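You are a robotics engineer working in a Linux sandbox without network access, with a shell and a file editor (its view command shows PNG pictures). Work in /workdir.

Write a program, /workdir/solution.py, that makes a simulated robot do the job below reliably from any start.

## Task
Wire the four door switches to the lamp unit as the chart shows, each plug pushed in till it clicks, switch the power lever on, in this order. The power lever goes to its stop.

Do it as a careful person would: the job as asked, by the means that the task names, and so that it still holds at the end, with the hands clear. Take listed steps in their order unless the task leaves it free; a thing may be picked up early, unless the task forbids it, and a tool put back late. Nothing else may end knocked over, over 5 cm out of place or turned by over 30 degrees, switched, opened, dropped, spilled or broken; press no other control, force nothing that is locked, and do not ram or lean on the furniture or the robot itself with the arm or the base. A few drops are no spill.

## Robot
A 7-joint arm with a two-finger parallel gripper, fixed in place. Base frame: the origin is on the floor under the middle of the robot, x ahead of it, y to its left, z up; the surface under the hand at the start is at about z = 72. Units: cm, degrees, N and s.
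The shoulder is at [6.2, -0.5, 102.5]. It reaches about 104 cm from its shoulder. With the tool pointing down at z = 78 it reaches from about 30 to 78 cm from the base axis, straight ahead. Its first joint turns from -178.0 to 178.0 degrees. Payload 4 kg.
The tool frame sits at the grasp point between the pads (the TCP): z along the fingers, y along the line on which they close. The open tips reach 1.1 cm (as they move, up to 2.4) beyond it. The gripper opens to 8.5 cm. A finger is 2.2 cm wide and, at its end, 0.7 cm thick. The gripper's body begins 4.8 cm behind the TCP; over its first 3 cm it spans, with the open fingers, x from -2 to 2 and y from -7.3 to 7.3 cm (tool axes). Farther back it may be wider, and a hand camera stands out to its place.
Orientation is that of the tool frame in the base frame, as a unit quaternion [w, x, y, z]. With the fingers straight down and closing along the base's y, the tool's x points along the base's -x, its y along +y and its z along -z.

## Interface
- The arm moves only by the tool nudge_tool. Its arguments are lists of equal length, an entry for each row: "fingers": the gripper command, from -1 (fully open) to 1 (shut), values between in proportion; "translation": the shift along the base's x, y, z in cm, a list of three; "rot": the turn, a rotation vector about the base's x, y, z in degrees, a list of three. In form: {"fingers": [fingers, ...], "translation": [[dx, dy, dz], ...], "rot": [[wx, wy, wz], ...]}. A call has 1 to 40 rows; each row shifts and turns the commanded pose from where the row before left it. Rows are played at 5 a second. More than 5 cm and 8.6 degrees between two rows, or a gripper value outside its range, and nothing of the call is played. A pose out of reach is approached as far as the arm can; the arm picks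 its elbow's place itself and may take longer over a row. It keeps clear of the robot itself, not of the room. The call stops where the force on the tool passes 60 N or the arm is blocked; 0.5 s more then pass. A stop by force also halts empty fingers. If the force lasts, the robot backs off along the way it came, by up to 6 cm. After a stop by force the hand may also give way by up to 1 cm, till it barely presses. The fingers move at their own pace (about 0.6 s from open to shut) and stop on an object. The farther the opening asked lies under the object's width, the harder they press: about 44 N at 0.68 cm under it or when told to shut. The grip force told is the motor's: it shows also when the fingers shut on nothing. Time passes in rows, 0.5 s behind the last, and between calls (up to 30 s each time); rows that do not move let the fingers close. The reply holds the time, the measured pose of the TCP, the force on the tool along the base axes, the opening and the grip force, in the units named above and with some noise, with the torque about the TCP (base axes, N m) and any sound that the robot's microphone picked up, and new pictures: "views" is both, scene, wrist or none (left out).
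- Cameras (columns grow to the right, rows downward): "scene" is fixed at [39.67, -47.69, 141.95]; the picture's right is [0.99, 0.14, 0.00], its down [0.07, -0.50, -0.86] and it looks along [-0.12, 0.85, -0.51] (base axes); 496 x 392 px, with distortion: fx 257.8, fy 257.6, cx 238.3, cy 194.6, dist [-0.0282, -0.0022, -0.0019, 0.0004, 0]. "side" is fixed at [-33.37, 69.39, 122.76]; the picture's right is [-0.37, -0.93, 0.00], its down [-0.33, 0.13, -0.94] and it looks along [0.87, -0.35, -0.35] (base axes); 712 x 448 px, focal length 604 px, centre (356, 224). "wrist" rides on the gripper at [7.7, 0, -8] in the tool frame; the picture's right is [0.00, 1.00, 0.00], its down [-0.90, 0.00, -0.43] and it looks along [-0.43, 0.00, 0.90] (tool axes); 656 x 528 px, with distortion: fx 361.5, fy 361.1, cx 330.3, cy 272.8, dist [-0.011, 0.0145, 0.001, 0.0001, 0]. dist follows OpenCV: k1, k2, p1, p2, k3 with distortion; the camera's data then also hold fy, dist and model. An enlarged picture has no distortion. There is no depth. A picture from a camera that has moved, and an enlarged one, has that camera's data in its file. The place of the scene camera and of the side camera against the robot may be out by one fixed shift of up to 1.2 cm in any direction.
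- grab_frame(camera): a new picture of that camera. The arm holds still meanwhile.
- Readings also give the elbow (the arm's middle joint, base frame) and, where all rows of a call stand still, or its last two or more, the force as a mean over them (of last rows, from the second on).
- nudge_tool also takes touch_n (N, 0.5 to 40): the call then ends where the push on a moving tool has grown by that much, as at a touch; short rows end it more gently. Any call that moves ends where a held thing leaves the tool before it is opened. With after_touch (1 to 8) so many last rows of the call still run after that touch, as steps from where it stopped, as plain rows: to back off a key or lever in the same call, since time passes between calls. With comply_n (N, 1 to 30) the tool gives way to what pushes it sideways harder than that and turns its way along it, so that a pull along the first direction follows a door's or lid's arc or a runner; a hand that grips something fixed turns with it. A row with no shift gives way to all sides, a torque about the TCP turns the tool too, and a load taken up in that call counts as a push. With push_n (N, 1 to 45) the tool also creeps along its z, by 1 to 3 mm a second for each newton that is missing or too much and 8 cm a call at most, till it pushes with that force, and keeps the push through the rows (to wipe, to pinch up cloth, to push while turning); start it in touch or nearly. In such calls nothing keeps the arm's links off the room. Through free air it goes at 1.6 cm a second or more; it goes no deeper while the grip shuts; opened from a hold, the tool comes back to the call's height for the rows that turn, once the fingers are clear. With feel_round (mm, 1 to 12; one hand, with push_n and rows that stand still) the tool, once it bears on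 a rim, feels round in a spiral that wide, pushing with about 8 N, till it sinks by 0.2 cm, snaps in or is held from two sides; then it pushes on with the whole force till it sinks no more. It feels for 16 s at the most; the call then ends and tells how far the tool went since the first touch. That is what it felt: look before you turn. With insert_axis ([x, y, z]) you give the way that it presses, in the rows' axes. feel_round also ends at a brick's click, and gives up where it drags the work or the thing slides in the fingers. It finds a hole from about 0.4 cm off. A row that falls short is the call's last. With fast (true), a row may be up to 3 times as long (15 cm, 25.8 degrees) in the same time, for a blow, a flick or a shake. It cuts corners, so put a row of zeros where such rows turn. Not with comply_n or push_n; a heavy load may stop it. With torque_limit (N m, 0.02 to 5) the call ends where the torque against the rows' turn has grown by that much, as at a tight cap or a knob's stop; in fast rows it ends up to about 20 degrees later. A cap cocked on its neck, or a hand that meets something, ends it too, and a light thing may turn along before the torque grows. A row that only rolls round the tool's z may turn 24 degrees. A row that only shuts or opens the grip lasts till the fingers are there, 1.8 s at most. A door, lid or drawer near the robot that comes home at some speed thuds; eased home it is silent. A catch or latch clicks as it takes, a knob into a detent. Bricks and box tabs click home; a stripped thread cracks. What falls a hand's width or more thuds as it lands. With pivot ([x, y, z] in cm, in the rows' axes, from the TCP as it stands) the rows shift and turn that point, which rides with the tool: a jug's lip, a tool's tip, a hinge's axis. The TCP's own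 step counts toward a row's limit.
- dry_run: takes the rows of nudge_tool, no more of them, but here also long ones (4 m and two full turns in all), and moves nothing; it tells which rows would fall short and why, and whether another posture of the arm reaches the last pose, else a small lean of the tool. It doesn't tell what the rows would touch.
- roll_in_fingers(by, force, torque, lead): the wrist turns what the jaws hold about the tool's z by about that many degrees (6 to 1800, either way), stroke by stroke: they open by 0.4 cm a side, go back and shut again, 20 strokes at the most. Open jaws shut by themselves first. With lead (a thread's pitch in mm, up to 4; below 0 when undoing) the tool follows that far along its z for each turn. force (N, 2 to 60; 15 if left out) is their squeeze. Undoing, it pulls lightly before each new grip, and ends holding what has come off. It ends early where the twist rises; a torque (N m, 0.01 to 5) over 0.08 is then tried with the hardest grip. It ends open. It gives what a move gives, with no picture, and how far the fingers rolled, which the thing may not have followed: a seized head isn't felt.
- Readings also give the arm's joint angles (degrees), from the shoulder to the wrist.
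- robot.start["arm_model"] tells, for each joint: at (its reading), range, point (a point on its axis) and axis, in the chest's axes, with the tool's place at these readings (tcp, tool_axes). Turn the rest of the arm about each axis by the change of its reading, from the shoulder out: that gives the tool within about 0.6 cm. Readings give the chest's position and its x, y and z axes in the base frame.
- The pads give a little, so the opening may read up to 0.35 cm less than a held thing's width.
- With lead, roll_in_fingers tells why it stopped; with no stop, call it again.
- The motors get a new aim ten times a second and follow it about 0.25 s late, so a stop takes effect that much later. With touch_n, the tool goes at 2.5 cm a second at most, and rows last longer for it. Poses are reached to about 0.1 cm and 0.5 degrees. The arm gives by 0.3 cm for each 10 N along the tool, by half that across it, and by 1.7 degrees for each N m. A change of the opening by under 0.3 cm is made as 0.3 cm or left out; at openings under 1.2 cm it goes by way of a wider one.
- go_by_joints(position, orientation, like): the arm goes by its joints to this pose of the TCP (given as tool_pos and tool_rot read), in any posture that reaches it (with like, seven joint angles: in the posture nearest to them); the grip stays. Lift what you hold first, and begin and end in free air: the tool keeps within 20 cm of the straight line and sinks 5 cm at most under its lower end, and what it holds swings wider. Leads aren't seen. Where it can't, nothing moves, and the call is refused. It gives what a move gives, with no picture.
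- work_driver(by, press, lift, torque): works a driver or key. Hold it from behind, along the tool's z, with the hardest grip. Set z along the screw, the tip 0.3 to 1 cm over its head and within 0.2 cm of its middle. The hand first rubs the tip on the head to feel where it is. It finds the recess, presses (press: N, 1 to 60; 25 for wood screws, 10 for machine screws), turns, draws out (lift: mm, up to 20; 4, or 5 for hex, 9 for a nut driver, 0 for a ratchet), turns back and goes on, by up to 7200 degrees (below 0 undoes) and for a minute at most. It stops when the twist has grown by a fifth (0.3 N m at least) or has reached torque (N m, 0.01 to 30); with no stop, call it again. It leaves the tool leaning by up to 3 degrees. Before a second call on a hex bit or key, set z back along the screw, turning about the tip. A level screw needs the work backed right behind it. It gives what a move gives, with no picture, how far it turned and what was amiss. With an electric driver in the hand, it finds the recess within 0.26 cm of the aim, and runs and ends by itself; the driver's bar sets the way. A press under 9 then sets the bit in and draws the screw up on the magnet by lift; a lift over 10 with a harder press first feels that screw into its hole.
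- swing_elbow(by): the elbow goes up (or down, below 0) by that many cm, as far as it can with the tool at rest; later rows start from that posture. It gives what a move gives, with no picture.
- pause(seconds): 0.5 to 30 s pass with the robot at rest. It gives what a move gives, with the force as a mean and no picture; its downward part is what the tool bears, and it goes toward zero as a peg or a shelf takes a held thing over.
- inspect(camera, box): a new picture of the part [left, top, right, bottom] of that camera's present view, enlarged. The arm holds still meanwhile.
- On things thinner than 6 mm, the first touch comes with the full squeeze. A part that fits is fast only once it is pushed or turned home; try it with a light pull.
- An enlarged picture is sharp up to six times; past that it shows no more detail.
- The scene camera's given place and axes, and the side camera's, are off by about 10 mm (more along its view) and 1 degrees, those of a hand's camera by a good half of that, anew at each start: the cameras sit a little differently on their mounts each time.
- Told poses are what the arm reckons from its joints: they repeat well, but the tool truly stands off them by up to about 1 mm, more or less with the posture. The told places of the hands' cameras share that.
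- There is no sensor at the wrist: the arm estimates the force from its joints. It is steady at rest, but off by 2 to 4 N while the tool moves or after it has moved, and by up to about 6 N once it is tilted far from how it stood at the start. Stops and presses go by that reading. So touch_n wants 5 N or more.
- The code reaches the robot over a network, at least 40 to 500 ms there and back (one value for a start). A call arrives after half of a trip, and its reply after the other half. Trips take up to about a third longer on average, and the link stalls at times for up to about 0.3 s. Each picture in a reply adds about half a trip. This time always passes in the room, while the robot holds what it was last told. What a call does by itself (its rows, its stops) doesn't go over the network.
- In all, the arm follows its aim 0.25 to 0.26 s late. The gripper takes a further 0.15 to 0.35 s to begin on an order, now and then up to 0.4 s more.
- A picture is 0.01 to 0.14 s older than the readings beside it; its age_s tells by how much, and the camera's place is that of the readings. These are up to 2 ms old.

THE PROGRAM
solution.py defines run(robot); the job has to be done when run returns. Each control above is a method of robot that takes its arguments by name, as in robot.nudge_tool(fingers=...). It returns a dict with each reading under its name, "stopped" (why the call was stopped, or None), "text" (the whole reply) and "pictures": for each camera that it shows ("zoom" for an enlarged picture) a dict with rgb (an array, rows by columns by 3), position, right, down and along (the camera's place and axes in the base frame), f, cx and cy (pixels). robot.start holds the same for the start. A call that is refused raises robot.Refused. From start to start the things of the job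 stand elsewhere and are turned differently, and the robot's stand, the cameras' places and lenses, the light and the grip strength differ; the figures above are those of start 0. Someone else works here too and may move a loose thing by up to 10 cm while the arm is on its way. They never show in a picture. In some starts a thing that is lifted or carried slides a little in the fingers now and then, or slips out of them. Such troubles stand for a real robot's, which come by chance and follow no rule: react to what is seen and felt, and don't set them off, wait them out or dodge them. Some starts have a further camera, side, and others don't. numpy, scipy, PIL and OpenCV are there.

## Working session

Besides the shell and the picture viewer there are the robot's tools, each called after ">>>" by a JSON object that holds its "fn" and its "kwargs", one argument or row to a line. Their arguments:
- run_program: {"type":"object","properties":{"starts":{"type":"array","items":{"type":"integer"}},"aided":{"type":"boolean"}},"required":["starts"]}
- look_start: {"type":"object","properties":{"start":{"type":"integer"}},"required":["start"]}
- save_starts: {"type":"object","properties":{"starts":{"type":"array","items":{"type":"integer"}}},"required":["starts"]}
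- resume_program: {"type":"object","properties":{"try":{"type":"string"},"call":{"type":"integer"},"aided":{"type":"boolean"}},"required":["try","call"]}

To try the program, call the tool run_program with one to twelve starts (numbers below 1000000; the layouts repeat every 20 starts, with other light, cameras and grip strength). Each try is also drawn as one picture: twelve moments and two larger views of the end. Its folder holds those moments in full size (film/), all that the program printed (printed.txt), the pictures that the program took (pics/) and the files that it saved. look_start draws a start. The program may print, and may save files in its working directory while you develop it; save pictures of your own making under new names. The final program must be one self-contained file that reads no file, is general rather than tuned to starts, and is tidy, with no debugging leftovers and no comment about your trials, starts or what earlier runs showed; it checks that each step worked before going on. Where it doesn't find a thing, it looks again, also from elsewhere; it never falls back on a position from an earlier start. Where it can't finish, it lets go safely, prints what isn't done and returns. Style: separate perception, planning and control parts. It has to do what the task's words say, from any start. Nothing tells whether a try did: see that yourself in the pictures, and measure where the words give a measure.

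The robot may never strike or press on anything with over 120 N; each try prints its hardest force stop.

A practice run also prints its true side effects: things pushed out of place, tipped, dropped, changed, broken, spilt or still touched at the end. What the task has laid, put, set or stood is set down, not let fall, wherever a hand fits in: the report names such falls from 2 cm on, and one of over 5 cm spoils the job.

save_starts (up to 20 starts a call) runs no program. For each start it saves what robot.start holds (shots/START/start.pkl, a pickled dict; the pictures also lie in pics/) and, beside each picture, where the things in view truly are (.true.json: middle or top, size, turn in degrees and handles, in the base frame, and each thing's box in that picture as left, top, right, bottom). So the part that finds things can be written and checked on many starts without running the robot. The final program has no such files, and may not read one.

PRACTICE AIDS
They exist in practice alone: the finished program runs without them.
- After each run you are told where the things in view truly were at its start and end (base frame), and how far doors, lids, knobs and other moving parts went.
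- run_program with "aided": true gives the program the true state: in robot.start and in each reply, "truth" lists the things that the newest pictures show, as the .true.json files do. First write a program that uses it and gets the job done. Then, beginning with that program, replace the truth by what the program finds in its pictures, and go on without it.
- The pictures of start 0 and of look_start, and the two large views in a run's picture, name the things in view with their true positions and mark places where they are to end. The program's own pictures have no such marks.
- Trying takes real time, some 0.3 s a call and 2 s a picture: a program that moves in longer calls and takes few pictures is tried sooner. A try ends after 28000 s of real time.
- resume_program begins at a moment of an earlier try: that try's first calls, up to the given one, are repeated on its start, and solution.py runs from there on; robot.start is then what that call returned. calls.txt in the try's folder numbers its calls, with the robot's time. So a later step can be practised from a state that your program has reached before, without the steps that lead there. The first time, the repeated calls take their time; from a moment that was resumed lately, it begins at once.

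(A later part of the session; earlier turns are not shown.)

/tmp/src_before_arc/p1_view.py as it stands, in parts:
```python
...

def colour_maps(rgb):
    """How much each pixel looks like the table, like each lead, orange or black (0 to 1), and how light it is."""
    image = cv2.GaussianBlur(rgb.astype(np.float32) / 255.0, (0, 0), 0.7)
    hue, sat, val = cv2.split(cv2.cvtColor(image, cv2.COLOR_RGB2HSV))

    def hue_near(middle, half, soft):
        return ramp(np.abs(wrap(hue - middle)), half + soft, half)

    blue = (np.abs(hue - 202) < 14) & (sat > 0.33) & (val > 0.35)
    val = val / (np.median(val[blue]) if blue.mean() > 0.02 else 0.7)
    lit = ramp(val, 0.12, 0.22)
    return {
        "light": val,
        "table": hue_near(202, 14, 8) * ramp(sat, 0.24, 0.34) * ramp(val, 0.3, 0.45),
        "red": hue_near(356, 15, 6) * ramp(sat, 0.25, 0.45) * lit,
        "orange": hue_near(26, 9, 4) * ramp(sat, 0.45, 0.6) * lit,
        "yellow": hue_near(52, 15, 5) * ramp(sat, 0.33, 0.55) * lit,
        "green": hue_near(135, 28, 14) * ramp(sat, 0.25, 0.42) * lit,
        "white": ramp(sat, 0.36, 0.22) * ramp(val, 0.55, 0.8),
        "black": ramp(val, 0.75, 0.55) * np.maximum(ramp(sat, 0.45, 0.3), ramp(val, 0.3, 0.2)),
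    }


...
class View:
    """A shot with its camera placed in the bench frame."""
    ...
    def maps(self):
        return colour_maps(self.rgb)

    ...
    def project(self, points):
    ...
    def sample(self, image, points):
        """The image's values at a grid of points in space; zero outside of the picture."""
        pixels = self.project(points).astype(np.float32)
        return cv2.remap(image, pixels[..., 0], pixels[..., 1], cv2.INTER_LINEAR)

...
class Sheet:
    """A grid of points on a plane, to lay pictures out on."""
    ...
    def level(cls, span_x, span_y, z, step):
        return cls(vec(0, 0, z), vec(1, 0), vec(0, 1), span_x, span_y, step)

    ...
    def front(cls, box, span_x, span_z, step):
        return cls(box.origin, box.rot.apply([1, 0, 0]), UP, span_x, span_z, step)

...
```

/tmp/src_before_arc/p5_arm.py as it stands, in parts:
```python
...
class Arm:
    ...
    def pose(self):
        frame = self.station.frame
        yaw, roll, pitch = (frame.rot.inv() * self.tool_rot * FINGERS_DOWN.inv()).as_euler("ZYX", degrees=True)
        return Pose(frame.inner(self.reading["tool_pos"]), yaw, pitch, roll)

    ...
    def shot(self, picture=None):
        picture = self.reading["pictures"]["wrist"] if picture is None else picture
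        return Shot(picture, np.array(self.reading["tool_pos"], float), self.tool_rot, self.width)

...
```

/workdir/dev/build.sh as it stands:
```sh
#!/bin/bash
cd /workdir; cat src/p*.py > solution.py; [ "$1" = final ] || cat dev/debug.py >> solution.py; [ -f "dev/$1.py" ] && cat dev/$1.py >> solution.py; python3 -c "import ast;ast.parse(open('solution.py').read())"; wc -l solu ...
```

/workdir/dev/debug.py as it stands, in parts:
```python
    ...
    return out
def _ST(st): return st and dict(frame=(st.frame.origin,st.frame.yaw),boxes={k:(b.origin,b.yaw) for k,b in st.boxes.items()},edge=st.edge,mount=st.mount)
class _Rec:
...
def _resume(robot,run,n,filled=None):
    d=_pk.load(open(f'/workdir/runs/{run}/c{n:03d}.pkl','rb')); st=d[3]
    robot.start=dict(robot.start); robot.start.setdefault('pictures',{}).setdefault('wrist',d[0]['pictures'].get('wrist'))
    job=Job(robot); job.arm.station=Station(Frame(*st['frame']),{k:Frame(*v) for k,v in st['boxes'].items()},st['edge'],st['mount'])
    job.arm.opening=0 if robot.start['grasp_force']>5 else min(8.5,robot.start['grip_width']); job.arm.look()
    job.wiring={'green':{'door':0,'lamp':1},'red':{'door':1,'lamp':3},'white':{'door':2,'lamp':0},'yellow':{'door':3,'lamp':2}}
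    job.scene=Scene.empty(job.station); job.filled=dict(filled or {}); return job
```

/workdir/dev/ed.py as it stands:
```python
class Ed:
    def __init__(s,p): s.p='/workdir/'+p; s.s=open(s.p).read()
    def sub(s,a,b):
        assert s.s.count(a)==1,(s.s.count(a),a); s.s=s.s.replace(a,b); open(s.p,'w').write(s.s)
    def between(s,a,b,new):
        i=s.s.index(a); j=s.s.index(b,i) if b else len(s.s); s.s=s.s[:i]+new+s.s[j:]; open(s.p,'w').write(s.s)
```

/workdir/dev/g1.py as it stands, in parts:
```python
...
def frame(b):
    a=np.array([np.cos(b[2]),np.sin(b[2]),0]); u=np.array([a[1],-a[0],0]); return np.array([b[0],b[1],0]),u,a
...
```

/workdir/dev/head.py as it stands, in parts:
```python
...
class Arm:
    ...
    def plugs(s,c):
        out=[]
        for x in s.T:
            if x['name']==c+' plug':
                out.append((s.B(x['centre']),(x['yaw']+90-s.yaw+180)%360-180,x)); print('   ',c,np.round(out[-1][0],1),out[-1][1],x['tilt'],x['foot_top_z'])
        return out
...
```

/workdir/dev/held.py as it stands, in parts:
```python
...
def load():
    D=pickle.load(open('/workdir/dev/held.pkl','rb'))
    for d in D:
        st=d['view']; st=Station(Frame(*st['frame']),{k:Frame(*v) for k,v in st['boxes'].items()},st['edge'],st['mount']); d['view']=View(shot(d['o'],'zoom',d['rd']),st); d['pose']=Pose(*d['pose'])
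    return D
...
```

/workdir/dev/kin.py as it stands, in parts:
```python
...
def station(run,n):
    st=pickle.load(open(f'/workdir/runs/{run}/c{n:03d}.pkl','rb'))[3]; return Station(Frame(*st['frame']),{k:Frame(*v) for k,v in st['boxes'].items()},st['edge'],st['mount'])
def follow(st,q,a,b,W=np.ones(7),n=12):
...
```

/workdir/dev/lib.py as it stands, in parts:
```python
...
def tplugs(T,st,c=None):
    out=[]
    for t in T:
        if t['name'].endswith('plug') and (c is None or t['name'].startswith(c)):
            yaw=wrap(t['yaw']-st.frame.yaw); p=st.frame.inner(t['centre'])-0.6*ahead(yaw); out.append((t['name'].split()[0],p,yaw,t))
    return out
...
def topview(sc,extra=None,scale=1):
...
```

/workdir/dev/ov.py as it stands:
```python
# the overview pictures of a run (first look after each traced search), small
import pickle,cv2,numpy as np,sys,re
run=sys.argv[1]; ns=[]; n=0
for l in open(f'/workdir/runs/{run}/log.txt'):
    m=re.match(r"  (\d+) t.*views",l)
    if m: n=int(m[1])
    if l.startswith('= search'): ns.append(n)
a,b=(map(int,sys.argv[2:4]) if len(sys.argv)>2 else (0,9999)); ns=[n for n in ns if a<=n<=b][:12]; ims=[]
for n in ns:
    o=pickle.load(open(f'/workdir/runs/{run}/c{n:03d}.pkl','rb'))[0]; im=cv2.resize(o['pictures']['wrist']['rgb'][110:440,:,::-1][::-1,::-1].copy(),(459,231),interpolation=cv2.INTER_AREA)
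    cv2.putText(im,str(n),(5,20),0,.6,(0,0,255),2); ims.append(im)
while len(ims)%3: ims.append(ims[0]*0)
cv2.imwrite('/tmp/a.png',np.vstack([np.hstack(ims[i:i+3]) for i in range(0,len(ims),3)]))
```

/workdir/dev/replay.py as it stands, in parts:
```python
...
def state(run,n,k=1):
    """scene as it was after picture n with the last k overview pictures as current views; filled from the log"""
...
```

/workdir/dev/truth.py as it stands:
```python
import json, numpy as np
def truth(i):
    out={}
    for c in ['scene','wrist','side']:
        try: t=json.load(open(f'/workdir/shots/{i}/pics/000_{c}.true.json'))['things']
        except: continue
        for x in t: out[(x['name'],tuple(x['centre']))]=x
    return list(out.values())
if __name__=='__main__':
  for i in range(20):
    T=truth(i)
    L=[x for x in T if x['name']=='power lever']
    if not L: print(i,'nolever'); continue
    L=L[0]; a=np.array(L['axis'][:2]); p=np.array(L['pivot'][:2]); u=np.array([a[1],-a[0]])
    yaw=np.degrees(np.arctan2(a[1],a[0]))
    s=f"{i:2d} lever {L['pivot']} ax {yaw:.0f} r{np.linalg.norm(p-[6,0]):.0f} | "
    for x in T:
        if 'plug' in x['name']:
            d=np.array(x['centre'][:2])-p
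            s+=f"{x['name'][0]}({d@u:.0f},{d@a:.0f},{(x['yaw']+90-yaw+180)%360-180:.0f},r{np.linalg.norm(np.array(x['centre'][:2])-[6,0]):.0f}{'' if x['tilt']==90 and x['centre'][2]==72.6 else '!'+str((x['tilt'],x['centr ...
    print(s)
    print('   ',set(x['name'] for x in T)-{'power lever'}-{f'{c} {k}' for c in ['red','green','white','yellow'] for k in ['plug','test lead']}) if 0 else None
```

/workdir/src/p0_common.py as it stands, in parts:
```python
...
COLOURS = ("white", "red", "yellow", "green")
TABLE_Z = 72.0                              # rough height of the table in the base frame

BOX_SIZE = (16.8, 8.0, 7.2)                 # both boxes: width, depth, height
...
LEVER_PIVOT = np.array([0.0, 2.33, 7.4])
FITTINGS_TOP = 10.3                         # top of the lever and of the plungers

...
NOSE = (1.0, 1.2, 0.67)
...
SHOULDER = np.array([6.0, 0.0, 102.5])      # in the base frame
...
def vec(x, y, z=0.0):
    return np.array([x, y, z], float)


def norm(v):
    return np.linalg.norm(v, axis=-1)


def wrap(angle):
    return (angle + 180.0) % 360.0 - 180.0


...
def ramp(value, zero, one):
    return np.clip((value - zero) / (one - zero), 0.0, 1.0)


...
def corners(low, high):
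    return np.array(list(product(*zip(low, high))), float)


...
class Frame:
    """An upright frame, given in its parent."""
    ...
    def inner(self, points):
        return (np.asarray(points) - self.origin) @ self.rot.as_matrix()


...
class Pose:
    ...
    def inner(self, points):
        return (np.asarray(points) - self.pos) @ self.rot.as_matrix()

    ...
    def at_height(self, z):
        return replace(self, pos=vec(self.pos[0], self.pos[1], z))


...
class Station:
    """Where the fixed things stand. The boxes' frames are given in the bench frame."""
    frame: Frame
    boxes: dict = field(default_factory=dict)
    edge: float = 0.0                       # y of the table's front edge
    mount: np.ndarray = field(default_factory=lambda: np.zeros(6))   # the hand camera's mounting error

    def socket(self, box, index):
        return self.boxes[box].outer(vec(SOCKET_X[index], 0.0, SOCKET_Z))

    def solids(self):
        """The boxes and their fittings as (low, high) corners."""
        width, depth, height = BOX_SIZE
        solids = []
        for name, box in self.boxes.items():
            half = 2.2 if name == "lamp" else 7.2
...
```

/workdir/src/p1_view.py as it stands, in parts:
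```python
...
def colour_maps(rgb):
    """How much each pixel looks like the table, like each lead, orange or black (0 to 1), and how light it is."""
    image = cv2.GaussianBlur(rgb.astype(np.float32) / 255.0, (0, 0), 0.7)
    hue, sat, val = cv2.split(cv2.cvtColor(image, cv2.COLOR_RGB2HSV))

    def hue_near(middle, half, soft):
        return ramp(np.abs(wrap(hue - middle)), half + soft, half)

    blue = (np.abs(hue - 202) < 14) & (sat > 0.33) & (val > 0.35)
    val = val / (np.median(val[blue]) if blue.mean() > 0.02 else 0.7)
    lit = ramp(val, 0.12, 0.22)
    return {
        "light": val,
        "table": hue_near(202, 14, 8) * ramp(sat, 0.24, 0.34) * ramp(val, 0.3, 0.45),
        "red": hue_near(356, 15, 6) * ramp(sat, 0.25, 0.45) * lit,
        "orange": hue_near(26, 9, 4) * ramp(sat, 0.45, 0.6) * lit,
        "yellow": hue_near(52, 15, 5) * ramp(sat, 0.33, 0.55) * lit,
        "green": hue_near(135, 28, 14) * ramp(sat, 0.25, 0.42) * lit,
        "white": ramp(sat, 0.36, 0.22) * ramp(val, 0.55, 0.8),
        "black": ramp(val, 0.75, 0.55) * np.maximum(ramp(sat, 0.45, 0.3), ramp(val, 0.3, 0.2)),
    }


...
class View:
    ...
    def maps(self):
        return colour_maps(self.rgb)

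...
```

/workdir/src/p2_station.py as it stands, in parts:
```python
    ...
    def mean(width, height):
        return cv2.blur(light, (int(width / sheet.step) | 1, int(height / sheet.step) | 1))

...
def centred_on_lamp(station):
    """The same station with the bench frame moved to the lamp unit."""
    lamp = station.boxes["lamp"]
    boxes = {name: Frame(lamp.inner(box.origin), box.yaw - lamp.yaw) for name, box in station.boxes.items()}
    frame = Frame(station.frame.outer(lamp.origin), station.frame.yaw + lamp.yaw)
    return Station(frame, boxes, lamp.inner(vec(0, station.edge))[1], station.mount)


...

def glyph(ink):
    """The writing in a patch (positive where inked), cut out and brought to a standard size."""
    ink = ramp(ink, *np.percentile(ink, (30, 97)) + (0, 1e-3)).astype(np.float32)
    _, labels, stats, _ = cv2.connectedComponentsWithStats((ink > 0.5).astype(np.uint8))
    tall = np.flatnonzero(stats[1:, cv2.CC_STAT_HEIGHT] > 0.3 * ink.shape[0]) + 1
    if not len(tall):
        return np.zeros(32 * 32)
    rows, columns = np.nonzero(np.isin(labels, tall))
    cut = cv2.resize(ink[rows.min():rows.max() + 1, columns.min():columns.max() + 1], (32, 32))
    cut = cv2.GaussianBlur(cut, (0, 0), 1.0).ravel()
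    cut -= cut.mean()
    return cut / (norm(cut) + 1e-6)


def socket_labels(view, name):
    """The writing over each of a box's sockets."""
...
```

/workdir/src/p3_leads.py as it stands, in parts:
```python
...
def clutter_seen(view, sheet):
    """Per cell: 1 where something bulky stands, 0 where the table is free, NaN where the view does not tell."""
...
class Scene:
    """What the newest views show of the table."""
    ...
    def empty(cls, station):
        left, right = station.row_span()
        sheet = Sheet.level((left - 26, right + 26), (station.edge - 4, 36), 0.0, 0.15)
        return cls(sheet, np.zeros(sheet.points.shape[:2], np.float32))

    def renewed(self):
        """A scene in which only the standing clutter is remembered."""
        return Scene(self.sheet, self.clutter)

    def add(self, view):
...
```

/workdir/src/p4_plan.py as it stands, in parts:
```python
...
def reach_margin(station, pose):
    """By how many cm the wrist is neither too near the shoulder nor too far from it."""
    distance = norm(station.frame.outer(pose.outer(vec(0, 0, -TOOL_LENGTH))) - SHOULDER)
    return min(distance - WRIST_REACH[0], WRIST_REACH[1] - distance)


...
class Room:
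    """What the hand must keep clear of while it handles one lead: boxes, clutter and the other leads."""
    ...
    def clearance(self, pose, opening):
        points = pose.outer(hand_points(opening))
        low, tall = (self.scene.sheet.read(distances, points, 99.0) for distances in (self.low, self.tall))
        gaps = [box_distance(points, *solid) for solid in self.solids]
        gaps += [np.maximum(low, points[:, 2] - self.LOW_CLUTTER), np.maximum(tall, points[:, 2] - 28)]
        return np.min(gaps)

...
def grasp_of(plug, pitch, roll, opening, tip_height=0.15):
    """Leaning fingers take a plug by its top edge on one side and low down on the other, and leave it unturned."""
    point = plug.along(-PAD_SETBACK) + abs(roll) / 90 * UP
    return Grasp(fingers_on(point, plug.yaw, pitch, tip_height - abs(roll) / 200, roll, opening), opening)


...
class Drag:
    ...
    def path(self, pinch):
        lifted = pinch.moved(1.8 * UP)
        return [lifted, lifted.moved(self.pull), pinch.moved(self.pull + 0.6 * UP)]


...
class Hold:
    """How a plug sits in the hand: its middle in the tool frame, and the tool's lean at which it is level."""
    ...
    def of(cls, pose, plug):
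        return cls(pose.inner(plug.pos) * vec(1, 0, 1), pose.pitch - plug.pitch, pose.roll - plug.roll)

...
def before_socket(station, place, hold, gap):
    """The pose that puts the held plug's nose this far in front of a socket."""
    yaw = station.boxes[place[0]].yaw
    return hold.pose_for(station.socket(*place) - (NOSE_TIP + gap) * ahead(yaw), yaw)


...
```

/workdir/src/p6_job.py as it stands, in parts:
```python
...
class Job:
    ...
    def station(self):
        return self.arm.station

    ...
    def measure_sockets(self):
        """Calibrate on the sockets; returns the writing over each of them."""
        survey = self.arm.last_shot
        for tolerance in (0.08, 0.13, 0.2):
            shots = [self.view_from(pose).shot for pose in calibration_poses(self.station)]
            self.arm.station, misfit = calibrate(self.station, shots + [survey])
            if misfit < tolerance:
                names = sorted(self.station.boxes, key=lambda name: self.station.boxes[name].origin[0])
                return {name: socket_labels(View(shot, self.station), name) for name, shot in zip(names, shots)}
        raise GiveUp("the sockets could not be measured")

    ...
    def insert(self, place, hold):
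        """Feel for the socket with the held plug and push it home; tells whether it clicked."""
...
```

View /tmp/a.png

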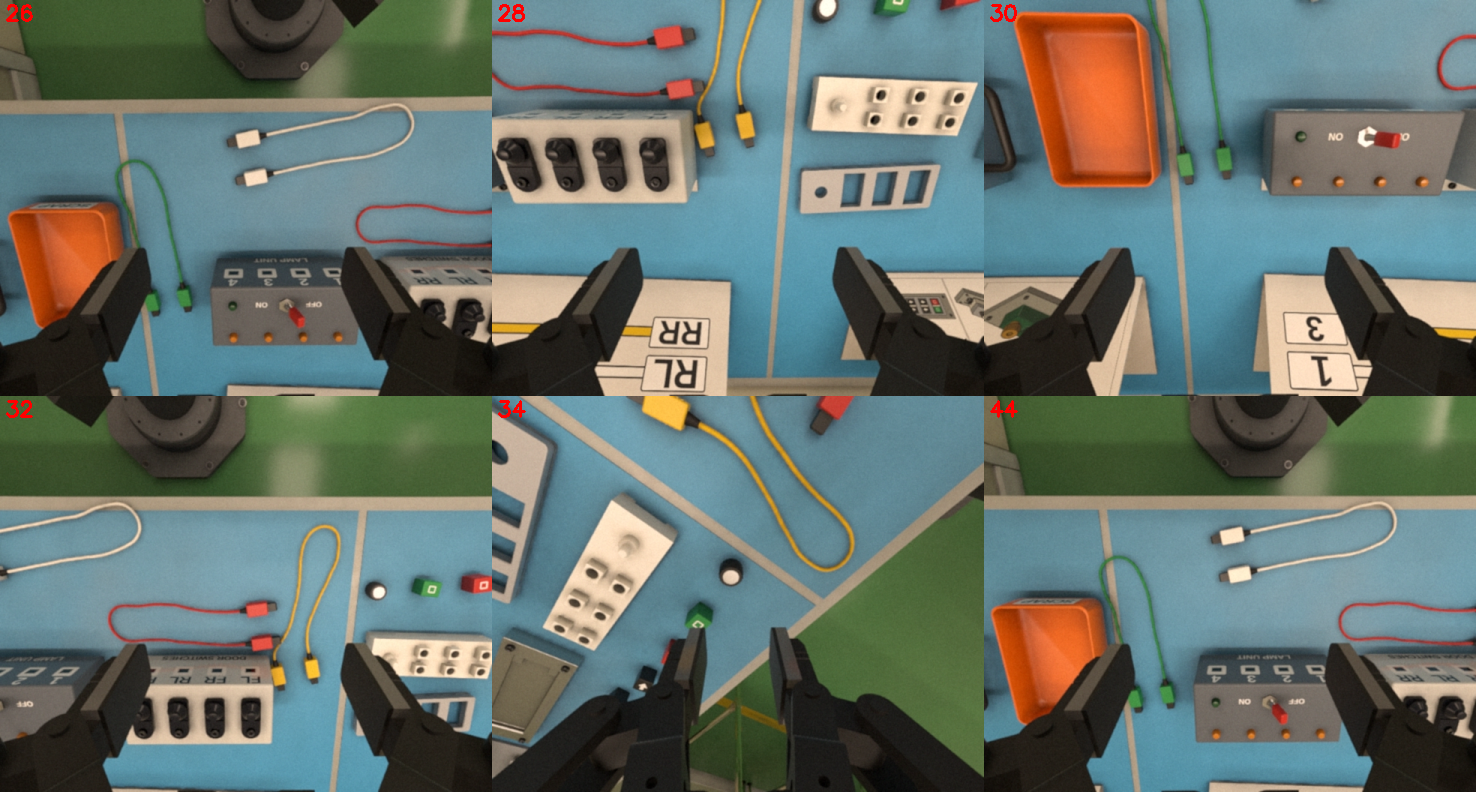

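```bash
cd /workdir && cat > /tmp/t6.py <<'E'
import sys; sys.path.insert(0,'/workdir/dev')
from replay import *
st,sc,filled=state('028_start51',44,5)
print('shoulder',st.frame.inner(SHOULDER),st.edge)
room=Room(st,sc,{},'white',[('door',2),('lamp',0)])
for p in sc.plugs['white']: print(p)
plug=sc.plugs['white'][1]
for pitch in (0,10,15,20,30):
    g=grasp_of(plug,pitch,0,3.0); h=Hold.of(g.pose,plug)
    print(pitch,reach_margin(st,g.pose),reach_margin(st,g.pose.at_height(15)),room.clearance(g.pose,3.0),[(reach_margin(st,before_socket(st,pl,h,1.0)),room.clearance(before_socket(st,pl,h,-NOSE[1]),1.6)) for pl in room.places])
v=sc.views[0]
cv2.imwrite('/tmp/a.png',np.hstack([v.rgb[...,::-1],(np.dstack([v.maps['white']]*3)*255).astype(np.uint8)]))
E
python3 /tmp/t6.py; python3 dev/lay.py 2>/dev/null | head -24 | cut -c1-220
```

```text
shoulder [ -0.74 -50.7   30.5 ] -18.28018251406962
Plug(pos=array([  4.19, -15.53,   0.65]), yaw=np.float64(-80.0), pitch=0.0, roll=0.0, match=np.float64(0.957008924456121))
Plug(pos=array([  3.29, -11.03,   0.65]), yaw=np.float64(-80.0), pitch=0.0, roll=0.0, match=np.float64(0.7818271638997355))
0 14.274988800232755 17.070883581716153 0.0 [(np.float64(19.495986273189295), np.float64(0.0)), (np.float64(21.91155970574944), np.float64(0.0))]
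10 13.148756712277098 15.870731537510423 0.0 [(np.float64(20.146803568993185), np.float64(0.0)), (np.float64(16.217581830971454), np.float64(0.0))]
15 12.87542607959604 15.438489265573907 0.0 [(np.float64(17.543559509875706), np.float64(0.0)), (np.float64(13.35263078963466), np.float64(0.0))]
20 12.807260027398321 15.13009924540372 0.0 [(np.float64(14.993412337747365), np.float64(0.0)), (np.float64(10.507706065565728), np.float64(0.0))]
30 13.29444694405528 14.905695278270407 0.0 [(np.float64(10.192625014799205), np.float64(0.0)), (np.float64(5.011345192322722), np.float64(0.0))]
```

```bash
cd /workdir && cat >> /tmp/t6.py <<'E'
v=sc.views[-1]
hsv=cv2.cvtColor(cv2.GaussianBlur(v.rgb.astype(np.float32)/255,(0,0),1.5),cv2.COLOR_RGB2HSV)
for p in ((0,-3),(0,-8),(-10,-10),(-10,-15),(10,-15),(0,-14),(-11,2)):
    u=v.project(vec(*p)).astype(int); print(p,v.rgb[u[1],u[0]],hsv[u[1],u[0]])
a=topview(sc); b=np.hstack([v.rgb[...,::-1],(np.dstack([v.maps['table']]*3)*255).astype(np.uint8)])
b=cv2.resize(b,(a.shape[1]*2,int(b.shape[0]*a.shape[1]*2/b.shape[1])))
cv2.imwrite('/tmp/a.png',np.vstack([np.hstack([a,(np.dstack([sc.clutter[::-1]]*3)*255).astype(np.uint8)]),b]))
E
python3 /tmp/t6.py | tail -7
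```

```text
(0, -3) [113 145 157] [195.9    0.28   0.62]
(0, -8) [127 159 170] [195.07   0.26   0.66]
(-10, -10) [135 161 170] [193.58   0.2    0.66]
(-10, -15) [122 156 168] [195.02   0.27   0.66]
(10, -15) [114 151 163] [194.02   0.31   0.64]
(0, -14) [118 154 165] [194.01   0.28   0.65]
(-11, 2) [36 32 28] [28.37  0.22  0.14]
```

View /tmp/a.png

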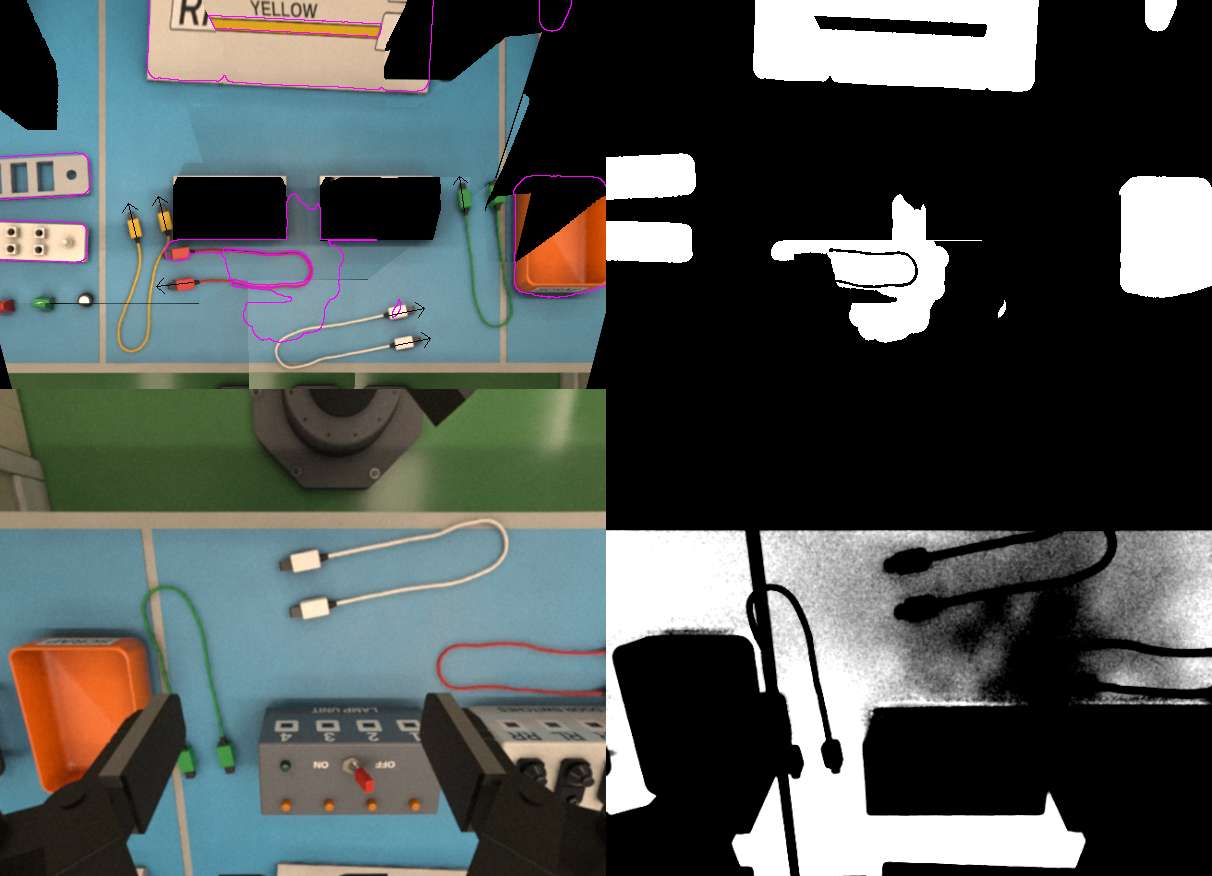

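>>> {"fn": "save_starts", "kwargs": {
  "starts": [900,901,902,903,904,905,906,907,908,909,910,911,912,913,914,915,916,917,918,919]
}}

```text
shots/900: start.pkl, pics/000_scene.true.json, pics/000_wrist.true.json, pics/000_side.true.json
shots/901: start.pkl, pics/000_scene.true.json, pics/000_wrist.true.json, pics/000_side.true.json
shots/902: start.pkl, pics/000_scene.true.json, pics/000_wrist.true.json, pics/000_side.true.json
shots/903: start.pkl, pics/000_scene.true.json, pics/000_wrist.true.json, pics/000_side.true.json
shots/904: start.pkl, pics/000_scene.true.json, pics/000_wrist.true.json, pics/000_side.true.json
shots/905: start.pkl, pics/000_scene.true.json, pics/000_wrist.true.json, pics/000_side.true.json
shots/906: start.pkl, pics/000_scene.true.json, pics/000_wrist.true.json, pics/000_side.true.json
shots/907: start.pkl, pics/000_scene.true.json, pics/000_wrist.true.json, pics/000_side.true.json
shots/908: start.pkl, pics/000_scene.true.json, pics/000_wrist.true.json, pics/000_side.true.json
shots/909: start.pkl, pics/000_scene.true.json, pics/000_wrist.true.json, pics/000_side.true.json
shots/910: start.pkl, pics/000_scene.true.json, pics/000_wrist.true.json, pics/000_side.true.json
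shots/911: start.pkl, pics/000_scene.true.json, pics/000_wrist.true.json, pics/000_side.true.json
shots/912: start.pkl, pics/000_scene.true.json, pics/000_wrist.true.json, pics/000_side.true.json
shots/913: start.pkl, pics/000_scene.true.json, pics/000_wrist.true.json, pics/000_side.true.json
shots/914: start.pkl, pics/000_scene.true.json, pics/000_wrist.true.json, pics/000_side.true.json
shots/915: start.pkl, pics/000_scene.true.json, pics/000_wrist.true.json, pics/000_side.true.json
shots/916: start.pkl, pics/000_scene.true.json, pics/000_wrist.true.json, pics/000_side.true.json
shots/917: start.pkl, pics/000_scene.true.json, pics/000_wrist.true.json, pics/000_side.true.json
shots/918: start.pkl, pics/000_scene.true.json, pics/000_wrist.true.json, pics/000_side.true.json
shots/919: start.pkl, pics/000_scene.true.json, pics/000_wrist.true.json, pics/000_side.true.json
```

```bash
cd /workdir && cat > /tmp/t7.py <<'E'
import sys; sys.path.insert(0,'/workdir/dev')
from replay import *
import os
for run in sorted(os.listdir('/workdir/runs')):
    if not os.path.exists(f'/workdir/runs/{run}/log.txt') or int(run[:3])<14: continue
    L=[];ok=False;ov=[]
    for l in open(f'/workdir/runs/{run}/log.txt'):
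        m=re.match(r"  (\d+) t.*wrist",l)
        if m: (ov if ok else L).append(int(m[1]))
        if l.startswith('= calibrate'): ok=True
    if not ok or len(ov)<6: continue
    G=lambda i:shot(pickle.load(open(f'/workdir/runs/{run}/c{i:03d}.pkl','rb'))[0])
    st=station(run,ov[-1]); v=View(G(L[-7]),st)
    med=lambda v,pts: np.median(v.sample(v.rgb,pts).reshape(-1,3),0)
    door=med(v,Sheet.front(st.boxes['door'],(-7,7),(1.5,3),0.2).points)
    top=med(v,Sheet.level((-29,-15),(0.2,1.0),7.2,0.1).points)
    v=View(G(L[-6]),st); lamp=med(v,Sheet.level((-7,7),(0.2,1.0),7.2,0.1).points)
    v=View(G(L[-1]),st); t=v.sample(cv2.GaussianBlur(v.rgb,(0,0),1.5),Sheet.level((-28,5),(-15,-1),0,0.3).points).reshape(-1,3).astype(np.float32); t=t[(t[:,2]>t[:,0]*1.1)&(t[:,2]>t[:,1])]
    def S(t): h=cv2.cvtColor(t[None]/255,cv2.COLOR_RGB2HSV)[0]; return f'h{np.percentile(h[:,0],(2,50,98)).round()} s{np.percentile(h[:,1],(2,50,98))}'
    print(run,'top',top,top/top[1],'lamp',lamp/lamp[1],'raw',S(t),'bal',S((t/top*top[1]).astype(np.float32)))
E
python3 /tmp/t7.py
```

```text
014_start21 top [219. 204. 182.] [1.07 1.   0.89] lamp [1.02 1.   0.97] raw h[196. 199. 202.] s[0.18 0.34 0.39] bal h[206. 207. 210.] s[0.32 0.45 0.49]
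014_start26 top [209. 209. 188.] [1.  1.  0.9] lamp [0.94 1.   0.97] raw h[193. 196. 198.] s[0.25 0.39 0.43] bal h[205. 206. 207.] s[0.33 0.45 0.49]
015_start21 top [220.  204.5 183. ] [1.08 1.   0.89] lamp [1.02 1.   0.97] raw h[197. 199. 202.] s[0.18 0.34 0.39] bal h[205. 207. 209.] s[0.32 0.45 0.49]
015_start40 top [200. 197. 182.] [1.02 1.   0.92] lamp [0.96 1.   1.  ] raw h[196. 200. 208.] s[0.17 0.4  0.44] bal h[205. 206. 214.] s[0.24 0.45 0.49]
019_start42 top [214.  207.  194.5] [1.03 1.   0.94] lamp [0.98 1.   1.03] raw h[201. 202. 215.] s[0.18 0.39 0.44] bal h[205. 206. 217.] s[0.25 0.44 0.49]
019_start44 top [170. 172. 163.] [0.99 1.   0.95] lamp [0.93 1.   1.03] raw h[198. 202. 208.] s[0.18 0.43 0.48] bal h[205. 206. 213.] s[0.22 0.46 0.5 ]
027_start41 top [185. 188. 179.] [0.98 1.   0.95] lamp [0.93 1.   1.04] raw h[198. 202. 207.] s[0.19 0.43 0.47] bal h[205. 206. 212.] s[0.21 0.45 0.49]
027_start43 top [179. 185. 183.] [0.97 1.   0.99] lamp [0.92 1.   1.08] raw h[200. 204. 206.] s[0.13 0.47 0.51] bal h[205. 206. 210.] s[0.11 0.46 0.5 ]
027_start45 top [208. 203. 186.] [1.02 1.   0.92] lamp [0.97 1.   1.  ] raw h[198. 200. 202.] s[0.23 0.38 0.42] bal h[205. 207. 209.] s[0.31 0.44 0.49]
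027_start46 top [187. 186. 171.] [1.01 1.   0.92] lamp [0.96 1.   1.  ] raw h[197. 200. 201.] s[0.23 0.4  0.45] bal h[206. 207. 208.] s[0.3  0.45 0.49]
028_start47 top [196. 197. 190.] [0.99 1.   0.96] lamp [0.93 1.   1.05] raw h[200. 203. 213.] s[0.16 0.44 0.48] bal h[205. 206. 216.] s[0.19 0.45 0.5 ]
028_start48 top [186. 181. 169.] [1.03 1.   0.93] lamp [0.98 1.   1.02] raw h[200. 202. 210.] s[0.16 0.39 0.44] bal h[206. 207. 214.] s[0.24 0.45 0.49]
028_start49 top [182. 181. 168.] [1.01 1.   0.93] lamp [0.95 1.   1.  ] raw h[195. 200. 207.] s[0.16 0.41 0.46] bal h[205. 206. 214.] s[0.22 0.45 0.5 ]
028_start50 top [183. 187. 179.] [0.98 1.   0.96] lamp [0.92 1.   1.04] raw h[201. 202. 206.] s[0.34 0.45 0.49] bal h[205. 206. 211.] s[0.35 0.46 0.5 ]
028_start51 top [218. 193. 166.] [1.13 1.   0.86] lamp [1.09 1.   0.93] raw h[192. 194. 199.] s[0.18 0.27 0.32] bal h[205. 206. 210.] s[0.38 0.44 0.49]
028_start52 top [219. 218. 202.] [1.   1.   0.93] lamp [0.95 1.   1.  ] raw h[197. 200. 208.] s[0.17 0.39 0.44] bal h[205. 206. 215.] s[0.24 0.44 0.48]
028_start53 top [212. 214. 198.] [0.99 1.   0.93] lamp [0.94 1.   1.  ] raw h[195. 199. 204.] s[0.21 0.41 0.46] bal h[205. 206. 212.] s[0.26 0.45 0.49]
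028_start54 top [175. 173. 163.] [1.01 1.   0.94] lamp [0.93 1.   1.04] raw h[200. 201. 203.] s[0.3  0.41 0.46] bal h[205. 206. 207.] s[0.35 0.45 0.49]
```

```bash
cd /workdir && python3 - <<'E'
import sys; sys.path.insert(0,'dev')
from ed import Ed
e=Ed('src/p1_view.py')
e.between('def colour_maps','    lit = ramp','''def balanced(rgb):
    """The picture with the light's colour and strength taken out, by the table's blue where it does not shine."""
    image = cv2.GaussianBlur(rgb.astype(np.float32) / 255.0, (0, 0), 0.7)
    hue, sat, val = cv2.split(cv2.cvtColor(image, cv2.COLOR_RGB2HSV))
    blue = (np.abs(hue - 202) < 18) & (sat > 0.22) & (val > 0.3)
    if blue.mean() < 0.02:
        return image / 0.7
    return image * (TABLE_BLUE / np.median(image[blue & (sat >= np.median(sat[blue]))], 0)).astype(np.float32)


def colour_maps(rgb):
    """How much each pixel looks like the table, like each lead, orange or black (0 to 1), and how light it is."""
    hue, sat, val = cv2.split(cv2.cvtColor(balanced(rgb), cv2.COLOR_RGB2HSV))

    def hue_near(middle, half, soft):
        return ramp(np.abs(wrap(hue - middle)), half + soft, half)

''')
e=Ed('src/p0_common.py')
e.sub("TABLE_Z = 72.0 ","TABLE_BLUE = np.array([0.53, 0.83, 1.0])\nTABLE_Z = 72.0 ")
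E
cat > /tmp/t8.py <<'E'
import sys; sys.path.insert(0,'/workdir/dev')
from replay import *
import glob
def gains(rgb):
    image = cv2.GaussianBlur(rgb.astype(np.float32) / 255.0, (0, 0), 0.7); b=balanced(rgb); g=b.reshape(-1,3).mean(0)/image.reshape(-1,3).mean(0); return np.r_[g[[0,2]]/g[1],1/g[2]]
for run in ('028_start51','028_start47','028_start52','028_start49'):
    G=[];Z=[]
    for f in sorted(glob.glob(f'/workdir/runs/{run}/c*.pkl'))[:90]:
        p=pickle.load(open(f,'rb'))[0]['pictures']; (Z if 'zoom' in p else G).append(gains((p.get('wrist') or p['zoom'])['rgb']))
    print(run,np.percentile(G,(0,10,50,90,100),axis=0).T.round(2).tolist()); print('   zoom',np.percentile(Z,(0,50,100),axis=0).T.round(2).tolist())
for d in sorted(glob.glob('/workdir/shots/9??')):
    s=pickle.load(open(d+'/start.pkl','rb')); print(d[-3:],gains(s['pictures']['wrist']['rgb']),end=' ')
E
python3 /tmp/t8.py
```

```text
028_start51 [[0.87, 0.93, 0.98, 1.04, 1.11], [1.06, 1.07, 1.08, 1.1, 1.12], [0.54, 0.58, 0.62, 0.67, 0.73]]
   zoom [[0.83, 0.83, 0.85], [1.11, 1.12, 1.12], [0.64, 0.7, 0.72]]
028_start47 [[1.06, 1.09, 1.15, 1.24, 1.27], [0.95, 0.95, 0.98, 0.99, 1.0], [0.58, 0.65, 0.72, 0.79, 0.83]]
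   zoom [[0.98, 1.02, 1.05], [0.99, 0.99, 1.0], [0.73, 0.81, 0.88]]
028_start52 [[1.02, 1.05, 1.09, 1.2, 1.24], [0.99, 0.99, 1.02, 1.03, 1.03], [0.66, 0.7, 0.78, 0.81, 0.86]]
   zoom [[0.96, 0.99, 1.05], [1.02, 1.03, 1.04], [0.63, 0.81, 0.95]]
028_start49 [[1.01, 1.04, 1.11, 1.18, 1.26], [0.98, 0.99, 1.01, 1.03, 1.03], [0.52, 0.57, 0.63, 0.69, 0.74]]
   zoom [[0.95, 0.97, 1.07], [1.02, 1.03, 1.04], [0.6, 0.67, 0.81]]
900 [1.12 1.   0.84] 901 [1.17 0.98 0.74] 902 [1.15 1.   0.57] 903 [1.18 1.07 1.  ] 904 [1.15 0.98 0.63] 905 [1.16 0.98 0.9 ] 906 [1.16 0.98 0.88] 907 [1.16 0.96 0.77] 908 [1.16 0.99 0.61] 909 [1.12 1.   0.71] 910 [1.16 0.97 0.75] 911 [1.11 1.   0.74] 912 [1.11 1.02 0.67] 913 [1.1  1.01 0.59] 914 [1.08 1.   0.74] 915 [1.13 0.97 0.98] 916 [1.19 0.93 0.8 ] 917 [1.09 1.01 0.84] 918 [1.09 1.01 0.71] 919 [1.18 0.96 0.72] 
```

```bash
cd /workdir && python3 - <<'E'
import sys; sys.path.insert(0,'dev')
from ed import Ed
e=Ed('src/p1_view.py')
e.between('def balanced','    lit = ramp','''def colour_maps(rgb):
    """How much each pixel looks like the table, like each lead, orange or black (0 to 1), and how light it is."""
    image = cv2.GaussianBlur(rgb.astype(np.float32) / 255.0, (0, 0), 0.7)
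    hue, sat, val = cv2.split(cv2.cvtColor(image, cv2.COLOR_RGB2HSV))

    def hue_near(middle, half, soft):
        return ramp(np.abs(wrap(hue - middle)), half + soft, half)

    blue = (np.abs(hue - 200) < 16) & (sat > 0.28) & (val > 0.35)
    val = val / (np.median(val[blue]) if blue.mean() > 0.02 else 0.7)
''')
e.sub('hue_near(202, 14, 8) * ramp(sat, 0.24, 0.34)','hue_near(200, 16, 8) * ramp(sat, 0.19, 0.29)')
e.sub("return colour_maps(self.rgb)","return colour_maps(self.rgb / self.station.tint)")
e=Ed('src/p0_common.py')
e.sub("TABLE_BLUE = np.array([0.53, 0.83, 1.0])\n","")
e.sub("FITTINGS_TOP = 10.3 ","LAMP_GREY = np.array([0.94, 1.0, 1.03])     # the lamp unit's colour in plain light\nFITTINGS_TOP = 10.3 ")
e.sub("""# the hand camera's mounting error
""","""# the hand camera's mounting error
    tint: np.ndarray = field(default_factory=lambda: np.ones(3))     # the colour cast of its pictures
""")
e=Ed('src/p2_station.py')
e.sub("    return Station(frame, boxes, lamp.inner(vec(0, station.edge))[1], station.mount)","    return replace(station, frame=frame, boxes=boxes, edge=lamp.inner(vec(0, station.edge))[1])")
e.sub('''def glyph(ink):''','''def colour_cast(view):
    """The pictures' tint, as it shows on the lamp unit's grey top."""
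    top = Sheet.level((-7.5, 7.5), (0.3, 5.0), BOX_SIZE[2], 0.1)
    tint = np.median(view.sample(view.rgb, top.points), (0, 1)) / LAMP_GREY
    return np.clip(tint / max(tint[1], 1.0), 0.75, 1.3)


def glyph(ink):''')
e=Ed('src/p6_job.py')
e.sub('''                return {name: socket_labels(View(shot, self.station), name) for name, shot in zip(names, shots)}
''','''                fronts = {name: View(shot, self.station) for name, shot in zip(names, shots)}
                self.station.tint = colour_cast(fronts["lamp"])
                return {name: socket_labels(view, name) for name, view in fronts.items()}
''')
e=Ed('dev/debug.py')
e.sub("mount=st.mount)","mount=st.mount,tint=st.tint)")
e.sub("st['edge'],st['mount'])","st['edge'],st['mount'],st.get('tint',np.ones(3)))")
e=Ed('dev/kin.py')
e.sub("""; return Station(Frame(*st['frame']),{k:Frame(*v) for k,v in st['boxes'].items()},st['edge'],st['mount'])""","""; s=Station(Frame(*st['frame']),{k:Frame(*v) for k,v in st['boxes'].items()},st['edge'],st['mount'],st.get('tint',np.ones(3)))
    if 'tint' not in st and n>22:
        L=[int(m[1]) for l in open(f'/workdir/runs/{run}/log.txt') if (m:=re.match(r"  (\\d+) t.*\\[ *-?0\\.\\d+ +-4\\.\\d+ +16\\.\\d+ *\\].*wrist",l))]
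        if L: s.tint=colour_cast(View(shot(pickle.load(open(f'/workdir/runs/{run}/c{L[0]:03d}.pkl','rb'))[0]),s))
    return s""")
E
cat > /tmp/t9.py <<'E'
import sys; sys.path.insert(0,'/workdir/dev')
from replay import *
import glob
for r in sorted(glob.glob('/workdir/runs/02[78]*')): print(r[-7:],station(r.split('/')[-1],int(sorted(glob.glob(r+'/c*.pkl'))[12][-7:-4])).tint)
ims=[]
for n in (903,915,916,902):
    s=pickle.load(open(f'/workdir/shots/{n}/start.pkl','rb')); rgb=s['pictures']['wrist']['rgb']; m=colour_maps(rgb)
    ims.append(np.vstack([cv2.resize(i,(394,317),interpolation=cv2.INTER_AREA) for i in (rgb[...,::-1],(np.dstack([m['table'],m['white'],m['black']])*255).astype(np.uint8))]))
cv2.imwrite('/tmp/a.png',np.hstack(ims))
E
python3 /tmp/t9.py
```

```text
start41 [0.98 1.   1.  ]
start43 [0.98 1.   1.05]
start45 [1.03 1.   0.97]
start46 [1.02 1.   0.98]
start47 [1.   1.   1.01]
start48 [1.03 1.   0.98]
start49 [1.02 1.   0.98]
start50 [0.99 1.   1.01]
start51 [1.15 1.   0.9 ]
start52 [1.01 1.   0.97]
start53 [0.99 1.   0.97]
start54 [1.02 1.   0.99]
```

View /tmp/a.png

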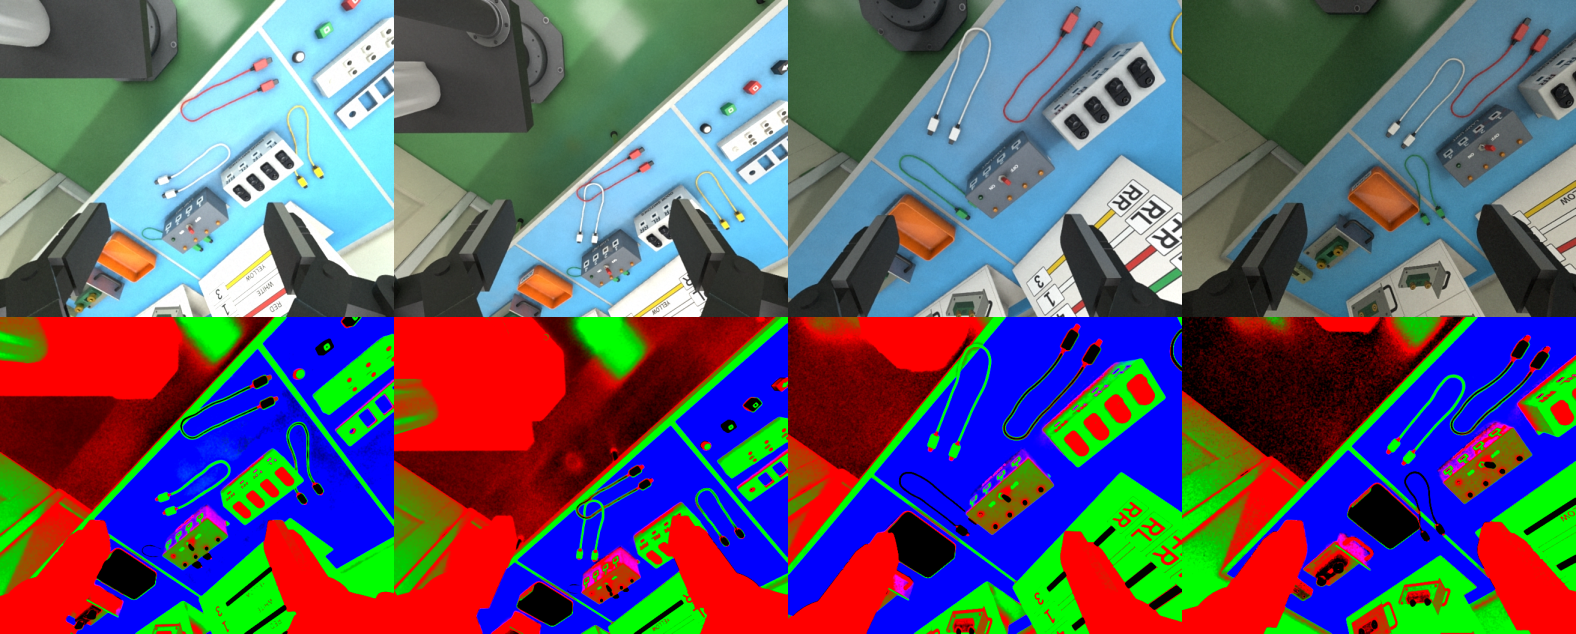

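```bash
cd /workdir && cat > dev/detect.py <<'E'
from replay import *
import os
from multiprocessing import Pool
def job(run):
    ns=[];cal=False
    for l in open(f'/workdir/runs/{run}/log.txt'):
        cal|=l.startswith('= calibrate')
        m=re.match(r"  (\d+) t.* p(\S+) r.* w(\S+) g.*wrist",l)
        if cal and m and float(m[3])>8 and (abs(float(m[2])+10)<1.5 or ns): ns.append(int(m[1]))
    st=station(run,ns[0]); sc=Scene.empty(st); out=[]; good={c:[] for c in COLOURS}
    L=lambda i:pickle.load(open(f'/workdir/runs/{run}/c{i:03d}.pkl','rb'))[0]
    for i in ns[:4]:
        f=clutter_seen(View(shot(L(i)),st),sc.sheet); sc.seen=f if sc.seen is None else np.fmin(sc.seen,f)
    sc.clutter=np.nan_to_num(sc.seen).astype(np.float32)
    lane=(np.abs(sc.sheet.points[...,0]+11)<27)&(sc.sheet.points[...,1]<18)
    out.append(f'lane-clutter {(sc.clutter*lane).sum()*sc.sheet.step**2:.1f}')
    for i in ns[:int(sys.argv[1])]:
        o=L(i); v=View(shot(o),st)
        if v.pos[2]<25: continue
        s=sc.renewed(); s.add(v); T=tplugs(o['truth'],st)
        c=(s.clutter*lane).sum()*sc.sheet.step**2
        if c>3: out.append(f'CL{i}:{c:.0f}')
        for c in COLOURS:
            for p in s.plugs[c]:
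                t=min([t for t in T if t[0]==c],key=lambda t:norm(t[1]-p.pos),default=None)
                if t is None or norm((t[1]-p.pos)[:2])>1.3:
                    if not(-30<p.pos[0]<9 and -2<p.pos[1]<3): out.append(f'FP{i}:{c[0]}({p.pos[0]:.0f},{p.pos[1]:.0f})m{p.match:.2f}')
                else:
                    good[c].append(p.match)
                    if abs(wrap(t[2]-p.yaw))>25 and abs(wrap(t[2]-p.yaw))<155: out.append(f'YAW{i}:{c[0]}')
            for t in T:
                if t[0]==c and -1<t[1][2]<1.5 and v.sample(v.clear,t[1]+corners((-2,-2,0),(2,2,0))[None]).min()>.9 and not any(norm((t[1]-p.pos)[:2])<1.3 for p in s.plugs[c]): out.append(f'MISS{i}:{c[0]}({t[1][0]:.0f},{t[1][1]:.0f})')
    return run+' '+' '.join(out)+' | '+' '.join(f'{c[0]}{min(g):.2f}/{np.median(g):.2f}' for c,g in good.items() if g)
with Pool(2) as p:
    for o in p.imap(job,sys.argv[2:]): print(o)
E
cd dev && OMP_NUM_THREADS=1 timeout 560 python3 detect.py 16 027_start41 027_start43 027_start45 027_start46 028_start47 028_start48 028_start49 028_start50 028_start51 028_start52
```

```text
027_start41 lane-clutter 0.0 | w0.97/0.99 r0.43/0.87 y0.72/0.76 g0.62/0.84
027_start43 lane-clutter 0.0 MISS33:w(-0,-5) CL55:14 YAW183:g YAW185:g YAW187:g YAW189:g YAW191:g | w0.95/0.98 r0.51/0.88 y0.68/0.76 g0.72/0.87
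027_start45 lane-clutter 0.0 FP110:w(-56,11)m0.61 FP114:w(-56,11)m0.62 | w0.97/0.97 r0.55/0.91 y0.63/0.69 g0.87/0.91
027_start46 lane-clutter 0.0 FP31:w(-3,-20)m0.67 FP31:w(0,-19)m0.64 FP37:w(1,-19)m0.68 FP55:w(-3,-20)m0.62 YAW184:g FP186:w(-5,-19)m0.69 YAW186:g | w0.97/0.99 r0.49/0.91 y0.72/0.78 g0.54/0.93
028_start47 lane-clutter 0.0 FP118:w(-56,11)m0.64 | w0.91/0.97 r0.89/0.93 y0.54/0.72 g0.70/0.73
028_start48 lane-clutter 0.0 FP117:w(1,-19)m0.61 FP132:w(1,-19)m0.73 YAW132:r FP161:w(-56,11)m0.62 | w0.88/0.98 r0.46/0.92 y0.78/0.83 g0.76/0.90
028_start49 lane-clutter 0.0 YAW89:r | w0.71/0.80 r0.77/0.90 y0.51/0.84 g0.43/0.77
028_start50 lane-clutter 0.0 | w0.97/0.98 r0.50/0.90 y0.49/0.62 g0.56/0.82
028_start51 lane-clutter 0.0 FP26:w(-8,-19)m0.76 FP44:w(-8,-19)m0.77 | w0.95/0.98 r0.51/0.93 y0.74/0.89 g0.90/0.92
028_start52 lane-clutter 0.0 FP94:r(-28,-16)m0.93 MISS94:r(-29,-16) CL152:28 | w0.95/0.97 r0.50/0.88 y0.52/0.81 g0.56/0.85
```

```bash
cd /workdir && python3 dev/ov.py 028_start49 30 235
```

```text
(no output)
```

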